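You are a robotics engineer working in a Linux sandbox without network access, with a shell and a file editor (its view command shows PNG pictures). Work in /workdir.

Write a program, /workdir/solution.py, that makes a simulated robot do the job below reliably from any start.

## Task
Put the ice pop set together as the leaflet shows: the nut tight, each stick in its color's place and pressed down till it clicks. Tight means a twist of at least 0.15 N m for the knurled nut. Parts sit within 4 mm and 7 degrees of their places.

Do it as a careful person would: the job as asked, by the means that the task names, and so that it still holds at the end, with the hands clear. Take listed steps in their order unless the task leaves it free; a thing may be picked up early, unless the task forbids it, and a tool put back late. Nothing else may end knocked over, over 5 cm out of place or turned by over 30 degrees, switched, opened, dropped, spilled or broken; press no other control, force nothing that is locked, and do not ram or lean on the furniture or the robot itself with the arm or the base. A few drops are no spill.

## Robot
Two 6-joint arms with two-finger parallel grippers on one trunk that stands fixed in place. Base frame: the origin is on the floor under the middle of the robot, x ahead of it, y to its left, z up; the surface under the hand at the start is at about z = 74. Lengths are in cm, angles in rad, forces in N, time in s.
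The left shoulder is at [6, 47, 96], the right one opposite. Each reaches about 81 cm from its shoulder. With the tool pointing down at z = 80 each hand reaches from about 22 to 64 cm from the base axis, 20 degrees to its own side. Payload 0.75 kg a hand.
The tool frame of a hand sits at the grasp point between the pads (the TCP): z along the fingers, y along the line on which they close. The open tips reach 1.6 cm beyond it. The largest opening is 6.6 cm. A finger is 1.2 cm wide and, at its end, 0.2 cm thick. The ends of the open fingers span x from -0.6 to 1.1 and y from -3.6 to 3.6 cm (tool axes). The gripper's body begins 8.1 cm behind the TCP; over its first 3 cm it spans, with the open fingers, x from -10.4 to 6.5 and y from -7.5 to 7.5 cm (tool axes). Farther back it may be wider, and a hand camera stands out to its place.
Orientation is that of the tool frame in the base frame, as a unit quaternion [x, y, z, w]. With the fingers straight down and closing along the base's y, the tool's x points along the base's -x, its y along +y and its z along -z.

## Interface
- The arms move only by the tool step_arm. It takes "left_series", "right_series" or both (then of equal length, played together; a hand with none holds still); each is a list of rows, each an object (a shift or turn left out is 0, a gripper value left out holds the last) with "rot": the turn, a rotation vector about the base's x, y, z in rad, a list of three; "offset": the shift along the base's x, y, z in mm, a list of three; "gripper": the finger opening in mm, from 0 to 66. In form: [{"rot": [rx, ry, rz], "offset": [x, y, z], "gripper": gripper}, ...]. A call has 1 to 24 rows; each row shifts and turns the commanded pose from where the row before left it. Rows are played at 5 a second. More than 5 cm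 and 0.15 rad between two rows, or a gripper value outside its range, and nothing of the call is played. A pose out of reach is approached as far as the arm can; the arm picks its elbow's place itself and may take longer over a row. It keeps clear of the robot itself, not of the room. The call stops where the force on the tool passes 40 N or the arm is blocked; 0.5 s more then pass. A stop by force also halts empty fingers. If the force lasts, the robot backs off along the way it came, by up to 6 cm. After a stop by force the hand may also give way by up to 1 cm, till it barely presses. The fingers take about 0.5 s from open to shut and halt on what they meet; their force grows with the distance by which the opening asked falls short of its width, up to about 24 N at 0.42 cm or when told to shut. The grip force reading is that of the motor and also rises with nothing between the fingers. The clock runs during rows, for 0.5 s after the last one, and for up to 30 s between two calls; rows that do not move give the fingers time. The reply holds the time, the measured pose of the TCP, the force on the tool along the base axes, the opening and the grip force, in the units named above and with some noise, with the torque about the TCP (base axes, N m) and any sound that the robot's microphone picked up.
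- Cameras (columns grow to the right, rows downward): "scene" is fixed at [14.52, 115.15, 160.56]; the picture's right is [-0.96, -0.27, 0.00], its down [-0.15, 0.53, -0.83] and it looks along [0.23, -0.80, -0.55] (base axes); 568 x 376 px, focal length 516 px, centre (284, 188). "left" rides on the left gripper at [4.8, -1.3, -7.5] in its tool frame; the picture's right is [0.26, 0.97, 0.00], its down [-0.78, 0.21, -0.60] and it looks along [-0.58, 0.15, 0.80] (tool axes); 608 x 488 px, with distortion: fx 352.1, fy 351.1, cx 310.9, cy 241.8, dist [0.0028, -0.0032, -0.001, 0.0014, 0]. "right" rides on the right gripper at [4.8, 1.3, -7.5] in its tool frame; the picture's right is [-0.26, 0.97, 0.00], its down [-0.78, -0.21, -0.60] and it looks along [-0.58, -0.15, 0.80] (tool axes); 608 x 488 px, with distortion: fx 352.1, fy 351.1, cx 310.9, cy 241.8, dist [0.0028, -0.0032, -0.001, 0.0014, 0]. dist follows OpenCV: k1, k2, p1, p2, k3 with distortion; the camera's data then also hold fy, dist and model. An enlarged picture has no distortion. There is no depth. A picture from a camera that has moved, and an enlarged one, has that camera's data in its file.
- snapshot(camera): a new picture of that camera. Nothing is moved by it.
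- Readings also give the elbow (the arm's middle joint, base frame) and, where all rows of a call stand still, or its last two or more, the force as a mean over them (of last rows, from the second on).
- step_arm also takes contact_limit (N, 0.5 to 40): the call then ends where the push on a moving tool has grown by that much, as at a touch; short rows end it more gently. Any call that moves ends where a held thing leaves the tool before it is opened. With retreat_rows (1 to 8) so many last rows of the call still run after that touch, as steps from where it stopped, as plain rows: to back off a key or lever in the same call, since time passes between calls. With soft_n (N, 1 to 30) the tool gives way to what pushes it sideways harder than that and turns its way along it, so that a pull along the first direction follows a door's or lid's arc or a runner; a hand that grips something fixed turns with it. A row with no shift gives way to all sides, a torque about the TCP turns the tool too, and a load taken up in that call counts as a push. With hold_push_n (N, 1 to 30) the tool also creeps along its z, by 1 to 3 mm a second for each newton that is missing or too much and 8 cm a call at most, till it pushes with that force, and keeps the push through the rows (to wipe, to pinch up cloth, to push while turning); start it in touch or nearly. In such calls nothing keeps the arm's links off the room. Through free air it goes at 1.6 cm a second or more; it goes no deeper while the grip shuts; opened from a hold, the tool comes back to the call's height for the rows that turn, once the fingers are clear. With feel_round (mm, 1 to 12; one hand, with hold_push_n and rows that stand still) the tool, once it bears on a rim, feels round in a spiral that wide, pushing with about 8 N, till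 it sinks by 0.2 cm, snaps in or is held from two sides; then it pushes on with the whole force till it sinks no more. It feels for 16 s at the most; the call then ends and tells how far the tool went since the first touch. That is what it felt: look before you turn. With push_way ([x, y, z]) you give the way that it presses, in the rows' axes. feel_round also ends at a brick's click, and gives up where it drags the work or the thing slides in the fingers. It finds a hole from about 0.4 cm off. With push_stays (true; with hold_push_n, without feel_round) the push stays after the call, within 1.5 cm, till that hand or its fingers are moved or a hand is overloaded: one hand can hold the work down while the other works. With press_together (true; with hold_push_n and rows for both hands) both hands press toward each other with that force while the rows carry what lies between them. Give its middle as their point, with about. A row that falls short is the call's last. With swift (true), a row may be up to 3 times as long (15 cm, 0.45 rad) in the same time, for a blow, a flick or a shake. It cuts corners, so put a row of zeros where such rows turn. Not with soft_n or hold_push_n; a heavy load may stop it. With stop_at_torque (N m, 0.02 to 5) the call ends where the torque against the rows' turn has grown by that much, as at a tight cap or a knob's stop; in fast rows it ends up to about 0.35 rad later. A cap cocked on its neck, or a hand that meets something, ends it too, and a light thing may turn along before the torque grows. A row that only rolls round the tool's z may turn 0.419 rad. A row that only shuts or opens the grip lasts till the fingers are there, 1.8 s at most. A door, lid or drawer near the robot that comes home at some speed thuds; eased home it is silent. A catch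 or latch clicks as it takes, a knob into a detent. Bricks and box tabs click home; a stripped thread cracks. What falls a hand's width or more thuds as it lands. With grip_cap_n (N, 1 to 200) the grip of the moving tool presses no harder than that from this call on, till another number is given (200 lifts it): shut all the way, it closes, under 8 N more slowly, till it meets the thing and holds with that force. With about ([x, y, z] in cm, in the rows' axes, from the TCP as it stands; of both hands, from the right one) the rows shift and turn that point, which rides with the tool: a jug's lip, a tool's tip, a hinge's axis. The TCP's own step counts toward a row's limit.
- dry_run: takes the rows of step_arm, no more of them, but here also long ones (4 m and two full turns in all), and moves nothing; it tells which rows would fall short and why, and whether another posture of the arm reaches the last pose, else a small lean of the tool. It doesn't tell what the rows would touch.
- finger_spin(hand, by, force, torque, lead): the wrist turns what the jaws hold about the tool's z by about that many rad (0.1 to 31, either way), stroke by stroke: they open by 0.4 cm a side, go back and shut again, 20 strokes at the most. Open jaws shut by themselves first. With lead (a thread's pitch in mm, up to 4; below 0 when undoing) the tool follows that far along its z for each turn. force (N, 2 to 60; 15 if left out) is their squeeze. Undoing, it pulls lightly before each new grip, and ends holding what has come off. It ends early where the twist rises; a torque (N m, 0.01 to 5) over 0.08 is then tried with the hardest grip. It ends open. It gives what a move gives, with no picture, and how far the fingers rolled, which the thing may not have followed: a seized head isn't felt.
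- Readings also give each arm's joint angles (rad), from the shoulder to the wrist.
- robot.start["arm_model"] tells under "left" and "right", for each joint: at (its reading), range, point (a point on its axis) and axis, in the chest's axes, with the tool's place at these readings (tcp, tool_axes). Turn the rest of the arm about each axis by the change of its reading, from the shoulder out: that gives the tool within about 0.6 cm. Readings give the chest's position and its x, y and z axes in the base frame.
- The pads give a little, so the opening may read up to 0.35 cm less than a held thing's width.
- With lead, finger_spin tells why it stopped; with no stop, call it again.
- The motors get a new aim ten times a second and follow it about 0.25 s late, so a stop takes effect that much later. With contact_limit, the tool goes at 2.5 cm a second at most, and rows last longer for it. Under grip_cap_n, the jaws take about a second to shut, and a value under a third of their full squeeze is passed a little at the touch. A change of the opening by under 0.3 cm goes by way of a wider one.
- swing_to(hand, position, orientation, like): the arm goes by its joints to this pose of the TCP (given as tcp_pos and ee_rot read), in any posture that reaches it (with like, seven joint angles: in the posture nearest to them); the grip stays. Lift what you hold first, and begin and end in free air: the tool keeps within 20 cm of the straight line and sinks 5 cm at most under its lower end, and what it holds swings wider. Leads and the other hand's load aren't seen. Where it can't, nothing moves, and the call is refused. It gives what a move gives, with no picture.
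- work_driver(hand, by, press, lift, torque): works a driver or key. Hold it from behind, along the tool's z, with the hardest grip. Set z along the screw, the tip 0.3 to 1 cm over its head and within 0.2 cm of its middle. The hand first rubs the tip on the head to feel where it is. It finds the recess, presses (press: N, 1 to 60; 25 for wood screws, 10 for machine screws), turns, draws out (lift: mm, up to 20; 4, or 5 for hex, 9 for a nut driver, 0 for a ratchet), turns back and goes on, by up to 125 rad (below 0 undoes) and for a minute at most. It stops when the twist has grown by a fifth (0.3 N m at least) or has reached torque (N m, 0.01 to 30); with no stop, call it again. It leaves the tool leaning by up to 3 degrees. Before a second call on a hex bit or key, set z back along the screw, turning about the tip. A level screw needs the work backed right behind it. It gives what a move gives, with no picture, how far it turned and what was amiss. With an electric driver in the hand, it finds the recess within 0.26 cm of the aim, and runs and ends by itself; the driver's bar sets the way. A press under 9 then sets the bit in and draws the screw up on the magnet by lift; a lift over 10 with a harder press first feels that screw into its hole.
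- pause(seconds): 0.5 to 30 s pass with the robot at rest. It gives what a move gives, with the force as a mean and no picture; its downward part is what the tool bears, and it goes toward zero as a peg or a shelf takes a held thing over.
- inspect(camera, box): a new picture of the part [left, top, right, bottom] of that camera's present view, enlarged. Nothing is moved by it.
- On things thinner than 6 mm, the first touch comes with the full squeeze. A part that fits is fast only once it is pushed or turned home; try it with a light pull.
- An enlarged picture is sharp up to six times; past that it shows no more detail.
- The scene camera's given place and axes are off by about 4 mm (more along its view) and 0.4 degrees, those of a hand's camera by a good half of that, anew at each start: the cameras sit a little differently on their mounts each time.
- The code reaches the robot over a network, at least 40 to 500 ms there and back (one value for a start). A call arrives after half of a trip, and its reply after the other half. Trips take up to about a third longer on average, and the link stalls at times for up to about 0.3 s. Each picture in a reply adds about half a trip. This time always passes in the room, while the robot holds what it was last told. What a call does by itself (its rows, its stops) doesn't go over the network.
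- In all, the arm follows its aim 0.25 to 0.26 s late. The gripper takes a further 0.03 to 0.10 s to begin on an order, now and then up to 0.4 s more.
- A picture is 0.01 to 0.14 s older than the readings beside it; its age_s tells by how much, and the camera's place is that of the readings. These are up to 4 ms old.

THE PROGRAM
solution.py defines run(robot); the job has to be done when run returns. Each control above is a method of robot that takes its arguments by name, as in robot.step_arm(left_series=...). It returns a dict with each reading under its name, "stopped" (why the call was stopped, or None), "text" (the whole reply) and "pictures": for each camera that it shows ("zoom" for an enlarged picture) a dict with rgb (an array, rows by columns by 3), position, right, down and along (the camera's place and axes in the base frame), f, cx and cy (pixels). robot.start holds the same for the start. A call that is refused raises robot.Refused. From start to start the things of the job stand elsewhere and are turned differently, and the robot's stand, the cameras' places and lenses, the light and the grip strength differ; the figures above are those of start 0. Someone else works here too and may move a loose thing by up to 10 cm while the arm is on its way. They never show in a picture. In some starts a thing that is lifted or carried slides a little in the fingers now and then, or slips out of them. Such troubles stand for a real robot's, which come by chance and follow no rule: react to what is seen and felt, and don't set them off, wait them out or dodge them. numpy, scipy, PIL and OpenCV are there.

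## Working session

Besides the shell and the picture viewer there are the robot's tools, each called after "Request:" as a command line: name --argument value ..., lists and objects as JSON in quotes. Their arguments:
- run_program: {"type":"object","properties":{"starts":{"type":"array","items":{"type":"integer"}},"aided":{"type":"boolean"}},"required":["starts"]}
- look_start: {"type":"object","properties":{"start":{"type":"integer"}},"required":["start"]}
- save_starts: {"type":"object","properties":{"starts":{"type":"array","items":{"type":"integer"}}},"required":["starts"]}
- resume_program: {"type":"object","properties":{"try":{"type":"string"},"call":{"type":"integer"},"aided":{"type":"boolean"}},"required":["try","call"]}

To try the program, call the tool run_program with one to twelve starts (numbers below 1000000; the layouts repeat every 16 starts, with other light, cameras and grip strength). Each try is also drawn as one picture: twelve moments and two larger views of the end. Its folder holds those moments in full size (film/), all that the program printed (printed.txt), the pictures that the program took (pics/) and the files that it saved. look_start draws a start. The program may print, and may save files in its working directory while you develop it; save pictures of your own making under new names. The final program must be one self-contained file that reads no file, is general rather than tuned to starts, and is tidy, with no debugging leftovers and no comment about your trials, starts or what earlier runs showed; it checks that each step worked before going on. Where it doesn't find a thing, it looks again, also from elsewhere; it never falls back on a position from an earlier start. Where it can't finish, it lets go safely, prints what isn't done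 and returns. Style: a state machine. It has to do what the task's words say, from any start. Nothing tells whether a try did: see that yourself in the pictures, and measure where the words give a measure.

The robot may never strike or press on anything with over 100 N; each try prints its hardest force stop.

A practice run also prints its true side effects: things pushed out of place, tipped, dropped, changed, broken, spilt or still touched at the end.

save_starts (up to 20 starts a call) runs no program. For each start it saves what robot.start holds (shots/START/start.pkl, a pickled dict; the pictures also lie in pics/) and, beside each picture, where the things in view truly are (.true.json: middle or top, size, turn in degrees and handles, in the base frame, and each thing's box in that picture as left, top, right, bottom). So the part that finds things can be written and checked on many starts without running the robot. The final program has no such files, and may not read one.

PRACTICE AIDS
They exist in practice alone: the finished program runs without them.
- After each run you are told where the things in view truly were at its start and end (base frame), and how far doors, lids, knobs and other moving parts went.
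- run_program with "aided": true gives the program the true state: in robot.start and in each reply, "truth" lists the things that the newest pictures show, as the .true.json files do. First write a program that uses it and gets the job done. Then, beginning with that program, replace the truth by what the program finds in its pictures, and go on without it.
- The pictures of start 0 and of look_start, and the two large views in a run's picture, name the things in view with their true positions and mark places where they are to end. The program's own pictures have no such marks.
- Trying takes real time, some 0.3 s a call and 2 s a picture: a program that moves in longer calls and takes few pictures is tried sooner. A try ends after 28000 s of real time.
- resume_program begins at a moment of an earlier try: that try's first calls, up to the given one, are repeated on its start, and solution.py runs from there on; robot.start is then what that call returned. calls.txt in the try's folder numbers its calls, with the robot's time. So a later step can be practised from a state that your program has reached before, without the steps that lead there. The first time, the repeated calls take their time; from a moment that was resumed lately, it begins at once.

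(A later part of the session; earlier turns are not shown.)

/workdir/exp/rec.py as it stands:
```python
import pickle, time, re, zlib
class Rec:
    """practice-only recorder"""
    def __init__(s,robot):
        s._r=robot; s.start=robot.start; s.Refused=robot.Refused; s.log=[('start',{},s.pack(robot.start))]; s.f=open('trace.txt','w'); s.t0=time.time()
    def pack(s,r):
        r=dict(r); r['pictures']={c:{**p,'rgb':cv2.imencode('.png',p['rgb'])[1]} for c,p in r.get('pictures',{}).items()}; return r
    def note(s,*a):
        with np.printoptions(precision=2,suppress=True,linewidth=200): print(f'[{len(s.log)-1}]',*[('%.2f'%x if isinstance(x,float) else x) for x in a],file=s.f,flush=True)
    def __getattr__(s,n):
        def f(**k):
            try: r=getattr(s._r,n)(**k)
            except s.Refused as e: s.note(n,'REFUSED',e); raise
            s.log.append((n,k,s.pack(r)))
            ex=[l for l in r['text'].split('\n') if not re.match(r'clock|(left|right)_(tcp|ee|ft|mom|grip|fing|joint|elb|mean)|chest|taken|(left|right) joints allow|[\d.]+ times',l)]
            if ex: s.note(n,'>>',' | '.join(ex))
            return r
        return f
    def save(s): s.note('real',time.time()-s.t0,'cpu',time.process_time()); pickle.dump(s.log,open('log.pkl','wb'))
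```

```bash
cd /workdir; ls; wc -l src/*.py; cat mk.sh r13.sh
```

```text
exp
ld.py
lst.py
m2.py
m3.py
m4.py
m5.py
m6.py
m7.py
m8.py
m9.py
measure.py
mk.sh
mv.py
off.py
pics
r13.sh
r6.sh
runs
shots
solution.py
src
start0
t1.py
t10.py
t11.py
t12.py
t13.py
t14.py
t15.py
t2.py
t3.py
t4.py
t5.py
t6.py
t7.py
t8.py
t9.py
truecam.py
v
    86 src/a_geo.py
   131 src/b_shape.py
    29 src/c_parts.py
    61 src/d_kin.py
   203 src/e_arm.py
   119 src/f_view.py
   138 src/g_fit.py
   127 src/h_calib.py
   199 src/i_find.py
   113 src/j_room.py
   212 src/k_grasp.py
   185 src/l_hands.py
   416 src/m_job.py
  2019 total
# mk.sh [limit] [stop state] [resume run] [call]
cat src/*.py exp/rec.py exp/main.py > solution.py; echo "LIMIT=${1:-80}; STOP='${2:-}'; RESUME=('${3:-}',${4:-0})" >> solution.py; python -c "import solution"
export OMP_NUM_THREADS=1; (timeout 500 python t13.py $1 > v/o1 2>&1 & timeout 500 python t13.py $2 > v/o2 2>&1; wait); cat v/o1 v/o2 | grep -v "cost [01]\.[0-9] \|haul \[0. 0. 0.\|put stand" | sed 's/\[0.  0.  3.5\]//' | awk '/^start/{n=0} {if(n++<12 || /LOOP|ok|TROUBLE/)print}'
```

```bash
cd /workdir; cat src/a_geo.py src/b_shape.py src/c_parts.py src/d_kin.py
```

```text
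"""Puts the ice pop set together: stand, frame, nut, molds, sticks.

Lengths are in cm, angles in rad and poses are 4x4 matrices in the base frame.
"""
import collections
import enum
import functools
import itertools

import cv2
import numpy as np
from scipy import ndimage, sparse, spatial

# ---------------------------------------------------------------- geometry

EX, EY, EZ = np.eye(3)
DEG = np.pi / 180
norm = np.linalg.norm


def unit(v):
    return np.asarray(v, float) / max(norm(v), 1e-12)


def rot(vector):
    return cv2.Rodrigues(np.asarray(vector, float))[0]


def rotvec(matrix):
    return cv2.Rodrigues(np.ascontiguousarray(matrix[:3, :3]))[0].ravel()


def pose(rotation=None, position=(0, 0, 0)):
    T = np.eye(4)
    if rotation is not None:
        T[:3, :3] = rotation
    T[:3, 3] = position
    return T


def shift(x=0., y=0., z=0.):
    return pose(None, (x, y, z))


def turn(vector):
    return pose(rot(vector))


def inv(T):
    return pose(T[:3, :3].T, -T[:3, :3].T @ T[:3, 3])


def apply(T, points):
    return np.asarray(points, float) @ T[:3, :3].T + T[:3, 3]


def delta(A, B):
    """The turn and the shift, along the outer frame's axes, that lead from A to B."""
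    return np.r_[rotvec(B[:3, :3] @ A[:3, :3].T), B[:3, 3] - A[:3, 3]]


def moved(T, step):
    return pose(rot(step[:3]) @ T[:3, :3], T[:3, 3] + step[3:])


def angle_between(a, b):
    return float(np.arccos(np.clip(unit(a) @ unit(b), -1, 1)))


def heading(v):
    return float(np.arctan2(v[1], v[0]))


def level(x, y, z, yaw):
    return pose(rot(EZ * yaw), (x, y, z))


def righted(T):
    """A pose that is nearly upright, made exactly so."""
    return level(*T[:3, 3], heading(T[:3, 0])) if T[2, 2] > .99 else T


def wrap(angle, period=2 * np.pi):
    return (angle + period / 2) % period - period / 2


# ---------------------------------------------------------------- shapes of the parts

def ring(a, b, r, z, x=0., y=0., n=4):
    """A level rounded rectangle with half sizes a, b and corner radius r."""
    r = min(r, a - .01, b - .01)
    points = []
    for k, (sx, sy) in enumerate(((1, 1), (-1, 1), (-1, -1), (1, -1))):
        for t in np.linspace(k, k + 1, n + 1) * np.pi / 2:
            points.append((x + sx * (a - r) + r * np.cos(t), y + sy * (b - r) + r * np.sin(t), z))
    return np.array(points)


def disc(r, z, x=0., y=0., n=20):
    t = np.arange(n) * 2 * np.pi / n
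    return np.c_[x + r * np.cos(t), y + r * np.sin(t), np.full(n, z)]


def slab(a, b, r, z0, z1, x=0., y=0.):
    return [ring(a, b, r, z0, x, y), ring(a, b, r, z1, x, y)]


def tongue(a, b, r, root, end):
    """A plate of half width a and half thickness b that runs along z and has a rounded end."""
    s = np.sign(end - root)
    t = np.linspace(0, np.pi / 2, 5)
    side = np.c_[np.r_[a, a - r + r * np.cos(t)], np.r_[root, end - s * r * (1 - np.sin(t))]]
    outline = np.vstack([side, side[::-1] * [-1, 1]])
    return [np.c_[outline[:, 0], np.full(len(outline), y), outline[:, 1]] for y in (-b, b)]


class Shape:
    """Convex solids, each lofted through rings, with openings in their top faces.

    It keeps points along all edges, and tells which of them a camera sees.
    """

    def __init__(self, solids, openings=(), spacing=.3):
        self.corners, self.planes, self.openings, samples = [], [], list(openings), []
        for index, rings in enumerate(solids):
            self._add_solid(np.array(rings), index, samples, spacing)
        for index, outline, _ in self.openings:
            for p, q in zip(outline, np.roll(outline, -1, 0)):
                self._add_edge(samples, p, q, EZ, unit(np.cross(EZ, q - p)), index, spacing, True)
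        (self.point, self.tangent, self.face_a, self.face_b, self.solid, self.length,
         self.is_opening) = map(np.array, zip(*samples))
        self.sharp = np.einsum('ij,ij->i', self.face_a, self.face_b) < .5
        self.on_top = np.maximum(self.face_a[:, 2], self.face_b[:, 2]) > .99
        self.middle = (self.point.min(0) + self.point.max(0)) / 2
        self.half = self.point.max(0) - self.middle
        self.radius = norm(self.point - self.middle, axis=1).max()
        self.cloud = self.point[np.unique(np.round(self.point / .8), axis=0, return_index=True)[1]]

    def _add_solid(self, rings, index, samples, spacing):
        middle = rings.mean((0, 1))

        def outward(p, u, v):
            normal = unit(np.cross(u, v))
            return normal if normal @ (p - middle) > 0 else -normal

        count = rings.shape[1]
        after = np.roll(rings, -1, 1)
        ends = [outward(r[0], r[count // 3] - r[0], r[2 * count // 3] - r[0]) for r in rings[[0, -1]]]
        sides = [[outward(p, q - p, up - p) for p, q, up in zip(rings[k], after[k], rings[k + 1])]
                 for k in range(len(rings) - 1)]
        faces = [[ends[0]] * count] + sides + [[ends[1]] * count]
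        planes = [np.r_[n, n @ r[0]] for n, r in zip(ends, rings[[0, -1]])]
        for k, j in itertools.product(range(len(rings)), range(count)):
            self._add_edge(samples, rings[k, j], after[k, j], faces[k][j], faces[k + 1][j], index, spacing)
            if k < len(sides):
                self._add_edge(samples, rings[k, j], rings[k + 1, j], sides[k][j - 1], sides[k][j], index, spacing)
                planes.append(np.r_[sides[k][j], sides[k][j] @ rings[k, j]])
        self.corners.append(rings.reshape(-1, 3))
        self.planes.append(np.array(planes))

    @staticmethod
    def _add_edge(samples, p, q, face_a, face_b, index, spacing, opening=False):
        length = norm(q - p)
        count = max(1, round(length / spacing))
        if length > .03:
            for t in (np.arange(count) + .5) / count:
                samples.append((p + t * (q - p), unit(q - p), face_a, face_b, index, length / count, opening))

    def distance(self, points, hollow=False):
        """About how far points in the shape's frame lie outside it; if hollow, its openings count as outside."""
        each = [(points @ planes[:, :3].T - planes[:, 3]).max(1) for planes in self.planes]
        for solid, outline, _ in self.openings if hollow else ():
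            low, high = outline[:, :2].min(0), outline[:, :2].max(0)
            each[solid] = np.maximum(each[solid], np.minimum(points[:, :2] - low, high - points[:, :2]).min(1))
        return np.min(each, axis=0)

    def hides(self, eye, points, own=None):
        """Which points lie behind this shape for the eye; all in the shape's frame."""
        hidden = np.zeros(len(points), bool)
        rays = points - eye
        for index, planes in enumerate(self.planes):
            rate = rays @ planes[:, :3].T
            rate[np.abs(rate) < 1e-9] = 1e-9
            t = (planes[:, 3] - planes[:, :3] @ eye) / rate
            enter = np.where(rate < 0, t, 0).max(1)
            hit = enter < np.where(rate > 0, t, 1).min(1).clip(None, 1) - 1e-4
            if own is not None:
                hit &= own != index
            for solid, outline, through in self.openings:
                if solid == index and through and hit.any():
                    heights = self.corners[index][:, 2]
                    hit &= ~(self._passes(eye, rays, outline, heights.min())
                             & self._passes(eye, rays, outline, heights.max()))
            hidden |= hit
        return hidden

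    @staticmethod
    def _passes(eye, rays, outline, z):
        at = eye[:2] + rays[:, :2] * np.minimum((z - eye[2]) / (rays[:, 2:] + 1e-9), 1)
        low, high = outline[:, :2].min(0), outline[:, :2].max(0)
        return (np.abs((2 * at - low - high) / (high - low - .1)) ** 4).sum(1) < 1

    def seen_edges(self, eye, creases):
        """Indices of the edge points that an eye in the shape's frame sees, and which are on its outline."""
        look = eye - self.point
        a = np.einsum('ij,ij->i', look, self.face_a) > 0
        b = np.einsum('ij,ij->i', look, self.face_b) > 0
        chosen = np.where(self.is_opening, a & creases, (a != b) | (a & self.sharp & creases))
        index = np.flatnonzero(chosen)
        out = self.face_a[index] + self.face_b[index]
        points = self.point[index] + .02 * out
        if not creases:
            points = eye + (points - eye) * 3
        index = index[~self.hides(eye, points, self.solid[index])]
        return index, (a != b)[index]


POST_X, POST_TOP, PIN_TOP, STUD_TOP = 8.8, 7.1, 8., 8.7
FRAME_THICK, FLANGE_Z, MOLD_TOP, NUT_TOP, THREAD = .5, 5.9, 8.75, 1.62, .75
HANDLE_END, BLADE_END = 4.15, -5.38
SLOTS = [(x, y) for y in (3.6, -3.6) for x in (-6.6, 0., 6.6)]

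STAND = Shape([slab(11.5, 6.2, 1.6, 0, .9)]
              + [[disc(1.05, .9, x), disc(.8, 1.5, x)] for x in (-POST_X, 0, POST_X)]
              + [[disc(.8, 1.3, x), disc(.8, POST_TOP, x)] for x in (-POST_X, 0, POST_X)]
              + [[disc(r, z, x, n=12) for r, z in ((.3, POST_TOP), (.3, top - .2), (.16, top))]
                 for x, top in ((-POST_X, PIN_TOP), (0, STUD_TOP), (POST_X, PIN_TOP))], spacing=.4)
FRAME = Shape([slab(11.24, 5.82, 1.25, 0, FRAME_THICK)]
              + [slab(.25, 1.67, .1, FRAME_THICK, 2.5, x) for x in (-10.95, 10.95)],
              [(0, ring(2.36, 1.36, .8, FRAME_THICK, x, y), True) for x, y in SLOTS]
              + [(0, disc(.37, FRAME_THICK, x, n=12), True) for x in (-POST_X, 0, POST_X)], spacing=.4)
MOLD = Shape([[ring(1.8, .72, .55, 0), ring(1.95, .95, .72, .35), ring(2.29, 1.31, .8, FLANGE_Z)],
              slab(2.66, 1.66, 1., FLANGE_Z, 6.2), slab(2.31, 1.31, .82, 6.2, MOLD_TOP)],
             [(2, ring(1.98, .98, .59, MOLD_TOP), False)])
STICK = Shape([slab(2.58, 1.58, .94, 0, .35), tongue(.97, .55, .68, .35, HANDLE_END),
               slab(1.88, .88, .55, -.48, 0), tongue(.52, .15, .48, -.48, BLADE_END)], spacing=.25)
NUT = Shape([[disc(1.17, .08), disc(1.17, NUT_TOP)]], spacing=.2)
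MOLD_BOARD = Shape([slab(12.2, 13.5, 1., 0, .5), slab(11.1, 5.9, 1., .5, 3., 0, -7.1)],
                   [(1, ring(2.3, 1.25, .75, 3., x, y), False) for x in (-7.2, 0, 7.2) for y in (-4.05, -10.05)],
                   spacing=.6)
STICK_BOARD = Shape([slab(11., 9., 1., 0, .5), slab(10.5, 5., .8, 5.5, 6.5, 0, 3.4)]
                    + [slab(.3, 4.8, .2, .5, 5.5, x, 3.4) for x in (-9.6, 9.6)],
                    [(1, ring(.65, .25, .05, 6.5, x, y, 1), False) for x in (-7.2, 0, 7.2) for y in (.4, 6.4)],
                    spacing=.6)


# ---------------------------------------------------------------- kinematics

JOINTS = [0, 1, 3, 4, 5, 6]


def from_quaternion(q):
    q = unit(q)
    return rot(unit(q[:3]) * 2 * np.arctan2(norm(q[:3]), q[3]))


class Linkage:
    """One arm's geometry. Joint angles count as on the right arm; the left arm's readings are mirrored."""

    def __init__(self, start, side):
        model = start['arm_model'][side]
        self.signs = np.ones(6) if side == 'right' else np.array([-1., 1, 1, -1, 1, -1])
        shoulder, elbow, wrist = np.array(model['point'])[[1, 3, 5]]
        self.shoulder, self.foot = shoulder + start['chest position'], np.eye(3)
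        self.upper, self.fore = norm(elbow - shoulder), norm(wrist - elbow)
        self.hand = norm(model['tcp'] - wrist)
        ahead = rot(EZ * self.signs[0] * model['at'][0])[:, 0]
        self.crook = np.arctan2((elbow - shoulder) @ ahead, (elbow - shoulder)[2]) - model['at'][1]
        self.low, self.high = np.array(model['range'])[JOINTS].T

    def chain(self, q):
        """The tool's pose, the joints' axes and a point on each axis."""
        base = self.foot @ rot(EZ * q[0])
        elbow = self.shoulder + base @ rot(EY * (q[1] + self.crook)) @ EZ * self.upper
        fore = base @ rot(EY * (q[1] + q[2]))
        wrist = elbow + fore[:, 2] * self.fore
        rolled = fore @ rot(EZ * q[3])
        tool = rolled @ rot(EY * q[4]) @ rot(EZ * q[5])
        axes = np.array([base[:, 2], base[:, 1], base[:, 1], fore[:, 2], rolled[:, 1], tool[:, 2]])
        points = np.array([self.shoulder, self.shoulder, elbow, wrist, wrist, wrist])
        return pose(tool, wrist + tool[:, 2] * self.hand), axes, points

    def forward(self, q):
        return self.chain(q)[0]

    def inverse(self, T):
        """Joint angles with the elbow up and the wrist bent down; None when the pose is too far."""
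        reach = (T[:3, 3] - T[:3, 2] * self.hand - self.shoulder) @ self.foot
        cosine = (reach @ reach - self.upper ** 2 - self.fore ** 2) / (2 * self.upper * self.fore)
        if abs(cosine) > 1:
            return None
        bend = np.arccos(cosine)
        lean = (np.arctan2(norm(reach[:2]), reach[2])
                - np.arctan2(self.fore * np.sin(bend), self.upper + self.fore * cosine))
        waist = heading(reach)
        W = (self.foot @ rot(EZ * waist) @ rot(EY * (lean + bend))).T @ T[:3, :3]
        return np.array([waist, lean - self.crook, bend + self.crook, np.arctan2(W[1, 2], W[0, 2]),
                         np.arccos(np.clip(W[2, 2], -1, 1)), np.arctan2(W[2, 1], -W[2, 0])])

    def slack(self, q):
        """How far the posture is from a joint's end, from a stretched elbow and from a straight wrist."""
        if q is None:
            return -1.
        return min((q - self.low).min() - .08, (self.high - q).min() - .08,
                   q[2] - self.crook - .33, q[4] - .25, 2.3 - abs(q[3]))
```

```bash
cd /workdir; cat src/e_arm.py src/j_room.py
```

```text
# ---------------------------------------------------------------- moving the arms

FRICTION_BAND = np.array([2.5, 16., 6.5, 2.5, 3.5, 3.]) / 1000
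WIDEST = 6.6


class Trouble(Exception):
    """A step did not work; the state machine decides what to do about it."""


class Arm:
    """Moves one arm in true poses: it allows for the joints' offsets, their sag and their friction."""

    def __init__(self, rig, side):
        self.rig, self.side = rig, side
        self.nominal, self.link = Linkage(rig.reply, side), Linkage(rig.reply, side)
        self.errors, self.gray = np.zeros(18), np.array([.05, -.13])
        self.held = self.in_hand = self.taken_from = None
        self.lose_aim()

    def adopt(self, errors):
        """Takes on six joint offsets, the camera's turn and shift on its mount, and those of the arm's foot."""
        self.errors = errors
        self.link.foot, self.link.shoulder = rot(errors[12:15]), self.nominal.shoulder + errors[15:]

    def read(self, name):
        return self.rig.reply[f'{self.side}_{name}']

    @property
    def motors(self):
        return np.array(self.read('joint angles'))[JOINTS] * self.link.signs

    @property
    def q(self):
        return self.motors + self.errors[:6]

    @property
    def tool(self):
        return self.link.forward(self.q)

    @property
    def opening(self):
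        return self.read('gripper_width')

    def sag(self, q):
        T, axes, points = self.link.chain(q)

        def lever(joint, start, end):
            return axes[joint] @ np.cross(end - start, -EZ)

        upper, fore = lever(1, points[1], points[2]), lever(1, points[2], points[3])
        hand = [lever(j, points[3], T[:3, 3]) for j in range(6)]
        return np.array([0, .7 * upper + .33 * fore + .15 * hand[1], .22 * fore,
                         .36 * hand[3], .36 * hand[4], 0]) / 1000

    def solve(self, T):
        q = self.link.inverse(T)
        if self.link.slack(q) < -.075:
            raise Trouble(f'the {self.side} arm cannot reach that pose')
        return q

    def reaches(self, *poses):
        return all(self.link.slack(self.link.inverse(T)) > 0 for T in poses)

    def path(self, start, goal, pace):
        """Postures from one to another, eased at both ends; the TCP goes straight and a load stays level if it can."""
        A, B = self.link.forward(start), self.link.forward(goal)

        def by_joints(t):
            return start + (goal - start) * t

        def straight(t, levelling=0.):
            R = self.link.forward(by_joints(t))[:3, :3]
            up = R @ (A[2, :3] * (1 - t) + B[2, :3] * t)
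            R = rot(unit(np.cross(up, EZ)) * angle_between(up, EZ) * levelling) @ R
            return self.link.inverse(pose(R, A[:3, 3] * (1 - t) + B[:3, 3] * t))

        probes = np.linspace(0, 1, 13)
        for at in (functools.partial(straight, levelling=1.), straight, by_joints):
            if all(self.link.slack(at(t)) > -.075 and np.abs(at(t) - by_joints(t)).max() < .9 for t in probes):
                break
        poses = [self.link.forward(at(t)) for t in probes]
        steps = np.array([delta(a, b) for a, b in zip(poses, poses[1:])])
        size = len(steps) * max(norm(steps[:, 3:], axis=1).max() / pace, norm(steps[:, :3], axis=1).max() / .135)
        speeds = np.ones(int(size) + 1) if size < 1.5 else np.r_[.4, np.ones(int(size) + 1), .4]
        return [at(t) for t in np.cumsum(speeds) / speeds.sum()]

    def rows(self, postures):
        """The rows that lead through these true postures."""
        rows, before = [], self.q
        for q in postures:
            self.way = np.where(np.abs(q - before) > .0012, np.sign(q - before), self.way)
            before = np.where(np.abs(q - before) > .0012, q, before)
            rows += self.rows_to(q - self.errors[:6] - self.sag(q) + self.way * FRICTION_BAND + self.bias)
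        return rows

    def rows_to(self, command):
        aim = self.nominal.forward(command)
        step = delta(self.aim, aim)
        self.aim = aim
        count = int(max(norm(step[:3]) / .149, norm(step[3:]) / 4.95)) + 1
        return [{'rot': (step[:3] / count).tolist(), 'offset': (step[3:] * 10 / count).tolist()}
                for _ in range(count)]

    def lose_aim(self):
        self.aim, self.aim_known = self.nominal.forward(self.motors - self.sag(self.motors)), False
        self.way, self.bias = np.zeros(6), np.zeros(6)

    def find_aim(self):
        """Gives the arm an absolute aim again after a call that has left it unknown; in free air only."""
        self.lose_aim()
        v = rotvec(self.aim)
        self.rig.call('swing_to', hand=self.side, position=self.aim[:3, 3].tolist(),
                      orientation=np.r_[unit(v) * np.sin(norm(v) / 2), np.cos(norm(v) / 2)].tolist(),
                      like=list(self.read('joint angles')))
        self.aim_known = True

    def route(self, poses, pace):
        postures = [self.q]
        for T in poses:
            postures += self.path(postures[-1], self.solve(T), pace)
        return postures[1:]

    def move(self, *poses, pace=4., opening=None, **options):
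        rows = self.rows(self.route(poses, pace)) + [{}]
        if opening is not None:
            rows[len(rows) // 2]['gripper'] = opening * 10
        return self.rig.play({self: rows}, **options)

    def settle(self, goal, point=(0, 0, 0), tolerance=.08, tries=4):
        """Trims the pose in free air till a point of the tool is in place; the stiff shoulder rests if it can."""
        target = apply(goal, point)
        for attempt in range(tries + 1):
            T, axes, pivots = self.link.chain(self.q)
            spot = apply(T, point)
            error = np.r_[delta(T, goal)[:3], target - spot]
            if attempt == tries or (norm(error[3:] * [1, 1, .6]) < tolerance and norm(error[:3]) < 1.5 * DEG):
                return error
            jacobian = np.c_[axes, np.cross(axes, spot - pivots)].T
            weight = np.array([3., 3, 3, 1, 1, 1])
            step = np.linalg.lstsq(jacobian * weight[:, None] * [1, 0, 1, 1, 1, 1], error * weight, rcond=None)[0]
            if norm((jacobian @ step - error)[:3]) > 1. * DEG:
                step = np.linalg.lstsq(jacobian, error, rcond=None)[0]
            way = np.where(np.abs(step) > .001, np.sign(step), self.way)
            command = self.nominal.inverse(self.aim) + step + .8 * (way - self.way) * FRICTION_BAND
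            self.bias = command - (self.motors + step - self.sag(self.q) + way * FRICTION_BAND)
            self.way = way
            self.rig.play({self: self.rows_to(command) + [{}]})

    def nudge(self, steps):
        """Shifts the aim by these steps; against something fixed this sets the push."""
        self.aim = pose(None, np.sum(steps, axis=0)) @ self.aim
        self.rig.play({self: [{'offset': (step * 10).tolist()} for step in steps]})

    def roll(self, angle, step=.4, **options):
        """Turns the last joint alone, and tells whether it got all the way."""
        count = int(abs(angle) / step) + 1
        rows = [{'rot': (self.aim[:3, 2] * angle / count).tolist()}] * count
        self.aim = self.aim @ turn(EZ * angle)
        return not self.rig.play({self: rows}, may_stop=True, **options)['stopped']

    @property
    def twist(self):
        """The torque with which the load resists a roll forward."""
        return -np.dot(self.read('moment'), self.tool[:3, 2])

    def grip(self, opening, **options):
        self.rig.play({self: [{'gripper': opening * 10}]}, **options)
        return self.opening

    def look(self):
        return View(self.rig.call('snapshot', camera=self.side)['pictures'][self.side], self)


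class Rig:
    """The robot with both arms, and its newest readings."""

    def __init__(self, robot):
        self.robot, self.reply, self.snaps = robot, dict(robot.start), 0
        self.left, self.right = Arm(self, 'left'), Arm(self, 'right')
        self.arms = (self.left, self.right)

    def call(self, name, **arguments):
        reply = getattr(self.robot, name)(**arguments)
        self.reply.update(reply)
        self.snaps += any(line.startswith('heard') and 'snap' in line for line in reply['text'].splitlines())
        return reply

    def play(self, rows, may_stop=False, **options):
        count = max(map(len, rows.values()))
        for first in range(0, count, 24):
            series = {f'{arm.side}_series': (r + [{}] * (count - len(r)))[first:first + 24] for arm, r in rows.items()}
            reply = self.call('step_arm', **series, **options)
            for arm in rows:
                if reply['stopped'] or f'{arm.side} hand out of reach' in reply['text']:
                    arm.lose_aim()
            if reply['stopped']:
                if may_stop:
                    break
                raise Trouble(reply['stopped'])
        return reply


# ---------------------------------------------------------------- free room

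# The rail, the motor, the bracket, the camera and the wrist: least and most x, half width in y, least and most z.
HAND_BOXES = ((-2.2, 1.7, 7.5, -9.4, -6.8), (-4.2, 1.5, 2.5, -13., -8.3), (-11.8, -4.2, 2.4, -13.5, -9.2),
              (3.5, 6.4, 2.3, -9., -6.8), (-3.5, 3.5, 3.5, -23., -13.))


@functools.cache
def hand_points(opening):
    """Points on the hand in its tool frame, and how much room each of them wants."""
    points = []
    for tip, root in finger_solids(opening)[:2]:
        for t in np.linspace(0, 1, 12) ** 1.5:
            corners = tip + (root - tip) * t
            points += [corners, (corners + np.roll(corners, 1, 0)) / 2][:1 + (t > .2)]
    for x0, x1, y, z0, z1 in HAND_BOXES:
        grid = np.stack(np.meshgrid(*[np.linspace(a, b, int((b - a) / 2.6) + 2) for a, b in ((x0, x1), (-y, y), (z0, z1))]), -1)
        skin = np.ones(grid.shape[:3], bool)
        skin[1:-1, 1:-1, :-1] = False
        points.append(grid[skin])
    points = np.vstack(points)
    return points, np.minimum(.1 + .09 * (FINGER_TIP - points[:, 2]), 1.2)


def risk(gap):
    """The cost of passing something with this much room to spare."""
    return np.inf if gap < -.45 else 2 * max(.5 - gap, 0) ** 2 + 12 * min(gap, 0) ** 2


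def middle_value(values):
    """The median along the first axis of those values that are known."""
    values = np.sort(values, axis=0)
    count = np.isfinite(values).sum(0, keepdims=True)
    return sum(np.take_along_axis(values, k, 0)[0] for k in (count // 2, (count - 1) // 2)) / 2


class Room:
    """The things of the job, and a map of the table with whatever else is on it."""
    AREA, CELL = np.array([[14., -70.], [94., 104.]]), .5

    def __init__(self, views, things):
        self.things = things
        plan = Plan(views, self.AREA, self.CELL)
        self.cells = np.stack(np.meshgrid(*map(np.arange, plan.size), indexing='ij'), -1) * self.CELL + self.AREA[0]
        layers = []
        for view in views:
            flat, clear = plan.lay(view, np.log(view.smooth + 4), TABLE)
            layers.append(np.where(clear[..., None], flat, np.nan).transpose(1, 0, 2))
        layers, casts = np.array(layers), np.zeros((len(views), 1, 1, 3), np.float32)
        for _ in range(8):
            colours = middle_value(layers - casts)
            casts[:, 0, 0] = [middle_value((layer - colours)[::2, ::2].reshape(-1, 3)) for layer in layers]
            casts = np.nan_to_num(casts)
        gray = middle_value(colours[self.footprint([t for t in things if t.shape.radius > 10])])
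        for arm in {view.arm for view in views}:
            own = gray + np.median([cast[0, 0] for cast, view in zip(casts, views) if view.arm is arm], axis=0)
            arm.gray = own[[0, 2]] - own[1]
        red, blue = (colours[..., k] - colours[..., 1] - gray[k] + gray[1] for k in (0, 2))
        light = np.exp(colours[..., 1])
        self.dbg = red, blue, light, colours #DEBUG
        vivid, hue = np.hypot(red, blue), np.arctan2(blue, red) / DEG
        wood = (vivid > .15) & (hue > HUES['wood'][0]) & (hue < HUES['wood'][1])
        usual = np.median(light[wood])
        plain = (wood & (light > .72 * usual) & (light < 1.4 * usual)) | ((vivid < .2) & (light < 1.02 * usual) & (light > .5 * usual))
        covered = ndimage.binary_dilation(self.footprint(things), iterations=5)
        self.front = np.percentile(self.cells[ndimage.binary_opening(plain & wood, iterations=3), 0], .5)
        other = ~(plain | covered) & (self.cells[..., 0] > self.front + 2)
        other = ndimage.binary_opening(np.pad(other, 8, 'edge'), np.ones((3, 3)))
        other = ndimage.binary_closing(other, np.ones((9, 9)))[8:-8, 8:-8]
        self.bare = ~other & ((self.cells > [self.front, WORKSPACE[0, 1] + 12]) & (self.cells < WORKSPACE[1] - 6)).all(2)
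        pale = ndimage.uniform_filter(((vivid < .2) & (light > 1.1 * usual)) * 1., 11) > .3
        checked = ndimage.uniform_filter(((np.abs(hue + 15) < 25) & (vivid > .15) & (light > .8 * usual)) * 1., 17) > .15
        tallest = np.where(checked, 1., np.where(pale | np.isnan(light), 27., 8.))
        self.height = np.minimum(2.5 * self.CELL * ndimage.distance_transform_edt(other), tallest)
        filled = self.height[..., None] > np.arange(0, 32, self.CELL)
        self.gaps = (ndimage.distance_transform_edt(~filled) * self.CELL).astype(np.float32) - .2 - filled

    def footprint(self, things):
        covered = np.zeros(self.cells.shape[:2], np.uint8)
        for thing in things:
            for corners in thing.shape.corners:
                cells = np.round((apply(thing.pose, corners)[:, :2] - self.AREA[0]) / self.CELL).astype(np.int32)
                cv2.fillConvexPoly(covered, cv2.convexHull(cells[:, ::-1].copy()), 1)
        return covered > 0

    def look_up(self, grid, points):
        cells = np.round((points - [*self.AREA[0], TABLE]) / self.CELL).astype(int)[..., :grid.ndim]
        return grid[tuple(np.moveaxis(np.clip(cells, 0, np.array(grid.shape) - 1), -1, 0))]

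    def but(self, *things):
        return [thing for thing in self.things if thing not in things]

    def elbow_room(self, thing):
        """For each cell of the table, how far it is from the table's edge and from everything but this thing."""
        return ndimage.distance_transform_edt(self.bare & ~self.footprint(self.but(thing))) * self.CELL

    def gap(self, points, wanted, things, table=True):
        """The least room that some points have beyond what they want."""
        gaps = self.look_up(self.gaps, points)
        if table:
            gaps = np.minimum(gaps, points[:, 2] - TABLE)
        for thing in things:
            local = apply(inv(thing.pose), points)
            near = (np.abs(local - thing.shape.middle) < thing.shape.half + 2.5).all(1)
            if near.any():
                gaps[near] = np.minimum(gaps[near], thing.shape.distance(local[near], hollow=True))
        return (gaps - wanted).min()

    def hand_gap(self, poses, opening, things):
        points, wanted = hand_points(round(opening, 1))
        return self.gap(np.vstack([apply(T, points) for T in poses]), np.tile(wanted, len(poses)), things)
```

```bash
cd /workdir; cat src/k_grasp.py
```

```text
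# ---------------------------------------------------------------- choosing grasps and places

STANDOFF, LEVEL_TILT = 5., 100 * DEG
Grasp = collections.namedtuple('Grasp', 'tool width opening cost part')
Choice = collections.namedtuple('Choice', 'cost thing arm grasp way_out place')
NO_CHOICE = Choice(np.inf, *[None] * 5)


def pinches(part, centre, closing, approach, angles, depth, width, cost=0., spare=(2.2, 1.)):
    """Grasps in a thing's frame: the tips pass the centre by depth, and the approach swings about the closing line."""
    for angle, sign in itertools.product(angles, (1, -1)):
        y, z = sign * closing, rot(closing * angle * DEG) @ approach
        tool = pose(np.c_[np.cross(y, z), y, z], centre + z * (depth - FINGER_TIP))
        for k, extra in enumerate(spare):
            yield Grasp(tool, width, min(width + extra, WIDEST), cost + .3 * k, part)


@functools.cache
def grasps_of(shape):
    def swing(least, most, step=15):
        return sorted({sign * angle for angle in range(least, most + 1, step) for sign in (1, -1)})

    around = [rot(EZ * angle * DEG) @ EX for angle in range(0, 180, 15)]
    if shape is STAND:
        sets = [pinches('post', EZ * 5.5, y, -EZ, swing(30, 60), 1.5, 1.6, spare=[3.]) for y in around]
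    elif shape is FRAME:
        sets = [pinches('middle', EZ * .25, EY, -EZ, swing(0, 40, 10), depth, 4.4, cost, [1.6])
                for depth, cost in ((1.1, 0), (.6, .5), (.12, 1))]
        sets += [pinches('tab', (x, 0, 1.6), EX, -EZ, swing(0, 60), .8, .44, 2.5) for x in (-10.97, 10.97)]
    elif shape is NUT:
        sets = [pinches('top', EZ, y, -EZ, [0], .55, 2.3) for y in around]
        sets += [pinches('side', EZ, y, -EZ, swing(15, 60), .5, 2.3) for y in around]
        sets += [pinches('side', EZ * .7, y, -EZ, swing(120, 150), .5, 2.3, 1.) for y in around]
    elif shape is MOLD:
        sets = [pinches('neck', EZ * 7.75, y, -EZ, swing(0, 60, 10), 1., width, cost)
                for y, width, cost in ((EY, 2.5, 0), (EX, 4.5, .4))]
        sets += [pinches('body', EZ * 4., y, -EZ, swing(75, 135), .7, width, 1.) for y, width in ((EY, 2.3), (EX, 4.3))]
    else:
        sets = [pinches('blade', EZ * z, y, EZ, swing(0, 135), depth, width, (1.1 - depth) + (-3.2 - z) / 3)
                for y, width in ((EY, .3), (EX, 1.06)) for z in (-3.2, -4.3) for depth in (1.1, .6)]
        sets += [pinches('handle', EZ * 2.6, y, -EZ, swing(0, 135), depth, width, (1.5 - depth) / 2 + cost)
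                 for y, width, cost in ((EY, 1.16, 0), (EX, 1.94, .2)) for depth in (1.5, .8, .4)]
        sets += [pinches('cap', side * EX + EZ * .17, EY, -side * EX, swing(0, 45), .9, 3.2, .8) for side in (1, -1)]
        sets += [pinches('rim', side * axis * edge + EZ * .17, EZ, -side * axis, swing(0, 60), .15, .35, 1.5, [1.6])
                 for side in (1, -1) for axis, edge in ((EX, 2.35), (EY, 1.35))]

    def fits(grasp):
        points, wanted = hand_points(round(grasp.width + .3, 1))
        return (shape.distance(apply(grasp.tool, points), hollow=shape is FRAME) - wanted / 3).min() > -.02

    return [grasp for grasp in itertools.chain(*sets) if fits(grasp)]


def rests_of(shape):
    """The ways to leave a thing on the table with its middle over the origin, and their costs."""
    ways = {MOLD: [(0, 0, 0), (84, 90, 3), (83, 0, 3)], NUT: [(0, 0, 0)] + [(90, roll, 3) for roll in range(0, 180, 15)],
            STICK: [(105, 90, 0), (115, 0, 0), (77, 90, .7), (68, 0, .7)]}.get(shape, [(0, 0, 0)])
    for (tilt, roll, cost), flip in itertools.product(ways, (0, 180)):
        if tilt or not flip:
            T = pose(rot(EY * tilt * DEG) @ rot(EZ * (roll + flip) * DEG)) @ pose(None, -shape.middle)
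            yield shift(z=TABLE - apply(T, shape.point)[:, 2].min()) @ T, cost


def both_ways(T):
    return T, T @ turn(EZ * np.pi)


def tilt_of(T):
    return angle_between(T[:3, 2], -EZ)


def effort(arm, T, steepest=72 * DEG):
    """What a tool pose costs an arm: least with the fingers down and every joint well within its range."""
    q = arm.link.inverse(T) if tilt_of(T) < steepest else None
    slack = arm.link.slack(q)
    if slack <= 0:
        return np.inf
    return .8 * tilt_of(T) ** 2 + .02 * q[5] ** 2 + .1 * q[3] ** 2 + 6 * max(.3 - slack, 0) ** 2


def span(arm, points):
    return norm((points - arm.link.shoulder)[..., :2], axis=-1)


class Planner:
    """Chooses how to take a thing so that the next step can be done with that grasp."""

    def __init__(self, rig, room):
        self.rig, self.room = rig, room

    def take(self, thing, arms, sequel, parts=None, limit=9.):
        """The cheapest grasp; sequel(arm, grasp, limit) gives the cost and the place of what follows it."""
        others, best = self.room.but(thing), NO_CHOICE
        ranked = [(grasp.cost + effort(arm, thing.pose @ grasp.tool), arm, grasp) for arm in arms
                  for grasp in grasps_of(thing.shape) if parts is None or grasp.part in parts]
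        ways = self.ways_out(thing)
        for cost, arm, grasp in sorted(ranked, key=lambda entry: entry[0]):
            if cost >= limit:
                break
            T = thing.pose @ grasp.tool
            approach = [T @ shift(z=-back) for back in (0, 1., 2.5, STANDOFF)] + [shift(z=4) @ T @ shift(z=-STANDOFF)]
            cost += risk(self.room.hand_gap(approach, grasp.opening, others)) if arm.reaches(approach[3]) else np.inf
            for way_cost, way in ways:
                if cost + way_cost < limit and arm.reaches(pose(None, way) @ T) and self.room.hand_gap(
                        [pose(None, way * t) @ T for t in (.3, .6, 1)], grasp.width, others) > -.2:
                    extra, place = sequel(arm, grasp, limit - cost - way_cost)
                    if cost + way_cost + extra < limit:
                        limit = cost + way_cost + extra
                        best = Choice(limit, thing, arm, grasp, way, place)
                    break
        return best

    def ways_out(self, thing):
        """Shifts that free a thing so that it can then rise, the safest first."""
        cloud, others = apply(thing.pose, thing.shape.cloud), self.room.but(thing)
        rise = 6.5 if thing.shape is STICK and thing.pose[2, 2] > .8 else 3.5
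        ways = [(0., EZ * rise)] + [(cost, rot(EZ * angle) @ [out, 0, up]) for angle in np.arange(12) * np.pi / 6
                                    for cost, out, up in ((.3, 1.5, rise), (.5, 3.5, 2.5), (.8, 6., .8))]
        rated = []
        for cost, way in ways:
            path = [way * t for t in (.25, .5, .75, 1)] + [way + EZ * z for z in (1., 2, 3, 4.5, 6, 8)]
            gap = self.room.gap(np.vstack([cloud + step for step in path]), 0, others, table=False)
            rated.append((cost + 4 * min(max(.1 - gap, 0), .6), way))
        return sorted(rated, key=lambda entry: entry[0])

    def haul(self, thing, arm, farthest):
        """The shift along the table that brings a heavy thing this near to the shoulder and meets the least."""
        if span(arm, thing.middle) < farthest:
            return np.zeros(3)
        cloud, others = apply(thing.pose, thing.shape.cloud), self.room.but(thing)
        ways = [rot(EZ * angle) @ EX * length for angle in np.arange(24) * np.pi / 12 for length in np.arange(1., 16)]

        def cost(way):
            passed = np.vstack([cloud + way * t for t in (.5, 1)])
            return (.1 * norm(way) + 9 * (not self.room.look_up(self.room.bare, cloud + way).all()) + sum(
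                max(.3 - self.room.gap(passed, 0, [other], table=False), 0) * other.shape.radius / 6 for other in others))
        return min((way for way in ways if farthest - 1.1 < span(arm, thing.middle + way) < farthest), key=cost, default=np.zeros(3))

    def into(self, thing, places, rise):
        """A sequel: the thing is lowered into one of these places from that height."""
        def sequel(arm, grasp, limit):
            best = (np.inf, None)
            for place in itertools.chain(*map(both_ways, places)):
                T = place @ grasp.tool
                cost = 2 * effort(arm, T, 55 * DEG)
                if cost < min(limit, best[0]) and arm.reaches(shift(z=rise) @ T):
                    cost += risk(self.room.hand_gap([T, shift(z=2) @ T], grasp.width + 1, self.room.but(thing)))
                    best = min(best, (cost, place), key=lambda entry: entry[0])
            return best
        return sequel

    def onto_table(self, thing, wish):
        """A sequel: the thing is put down on a free spot; wish(points) gives the cost of leaving it there."""
        room = self.room.elbow_room(thing)
        spots = self.room.cells[::3, ::3][room[::3, ::3] > thing.shape.half[:2].min() + .5]
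        spots = np.c_[spots, np.zeros(len(spots))]
        wishes, options = wish(spots), []
        for (rest, cost), yaw in itertools.product(rests_of(thing.shape), np.arange(24) * np.pi / 12):
            T = turn(EZ * yaw) @ rest
            outline = apply(T, np.vstack(thing.shape.corners)[::3])
            spare = self.room.look_up(room, spots[:, None] + np.vstack([outline, apply(T, thing.shape.cloud[::2])])).min(1)
            options.append((T, np.where(spare > 1, cost + wishes + .12 * np.maximum(5 - spare, 0) ** 2, np.inf)))

        def sequel(arm, grasp, limit):
            ranked, best = [], (np.inf, None)
            for T, costs in options:
                tool = T @ grasp.tool
                if tilt_of(tool) < 72 * DEG:
                    stretch = norm(spots + apply(tool, -EZ * arm.link.hand) - arm.link.shoulder, axis=1)
                    costs = np.where(stretch < arm.link.upper + arm.link.fore - 1.2, costs, np.inf)
                    ranked += [(costs[k], pose(None, spots[k]) @ T) for k in np.argsort(costs)[:4]]
            for cost, place in sorted(ranked, key=lambda entry: entry[0]):
                T = place @ grasp.tool
                if cost >= limit:
                    break
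                cost += effort(arm, T)
                if cost < limit and arm.reaches(shift(z=3) @ T, T @ shift(z=-STANDOFF)):
                    poses = [T, shift(z=3) @ T, shift(z=7) @ T, T @ shift(z=-STANDOFF)]
                    cost += risk(self.room.hand_gap(poses, grasp.opening, self.room.but(thing)))
                    if cost < limit:
                        limit, best = cost, (cost, place)
            return best
        return sequel

    def hand_over(self, arm, grasp, limit):
        """A sequel: where in the air the right hand holds a stick for the left to take it by the handle."""
        best, meeting = (np.inf, None), (self.room.front + 13, 0, TABLE + 15)
        takings = [(cost, taking) for cost, taking in takings_beside(grasp) if cost < limit]
        for (near, taking), bearing, slope, roll in itertools.product(
                takings, (70, 100, 130, 160), (25, 50, 75, 100), range(0, 360, 30)):
            place = pose(rot(EZ * bearing * DEG) @ rot(EY * slope * DEG) @ rot(EZ * roll * DEG), meeting)
            given, taken = place @ grasp.tool, place @ taking.tool
            if given[1, 2] > -.1 and taken[1, 2] < .1:
                cost = near + (effort(arm, given, LEVEL_TILT) + effort(self.rig.left, taken, LEVEL_TILT)) / 3
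                if cost < limit and arm.reaches(given @ shift(z=-STANDOFF)) and self.rig.left.reaches(taken @ shift(z=-7)):
                    limit, best = cost, (cost, (place, taking))
        return best


def takings_beside(grasp):
    """The two ways to take a stick by its handle, each with the risk of meeting the hand that holds it."""
    giver, wanted = hand_points(round(grasp.width + 2, 1))
    taker, wants = hand_points(round(BY_HANDLE.opening, 1))
    for flip in both_ways(np.eye(4)):
        apart = spatial.distance.cdist(apply(grasp.tool, giver), apply(flip @ BY_HANDLE.tool, taker))
        yield risk((apart - wanted[:, None] - wants).min() - .8), BY_HANDLE._replace(tool=flip @ BY_HANDLE.tool)


BY_TOP = next(pinches('top', EZ, EY, -EZ, [0], .55, 2.3, spare=[1.2]))
BY_HANDLE = next(pinches('handle', EZ * 2.6, EY, -EZ, [0], 1.5, 1.16))
```

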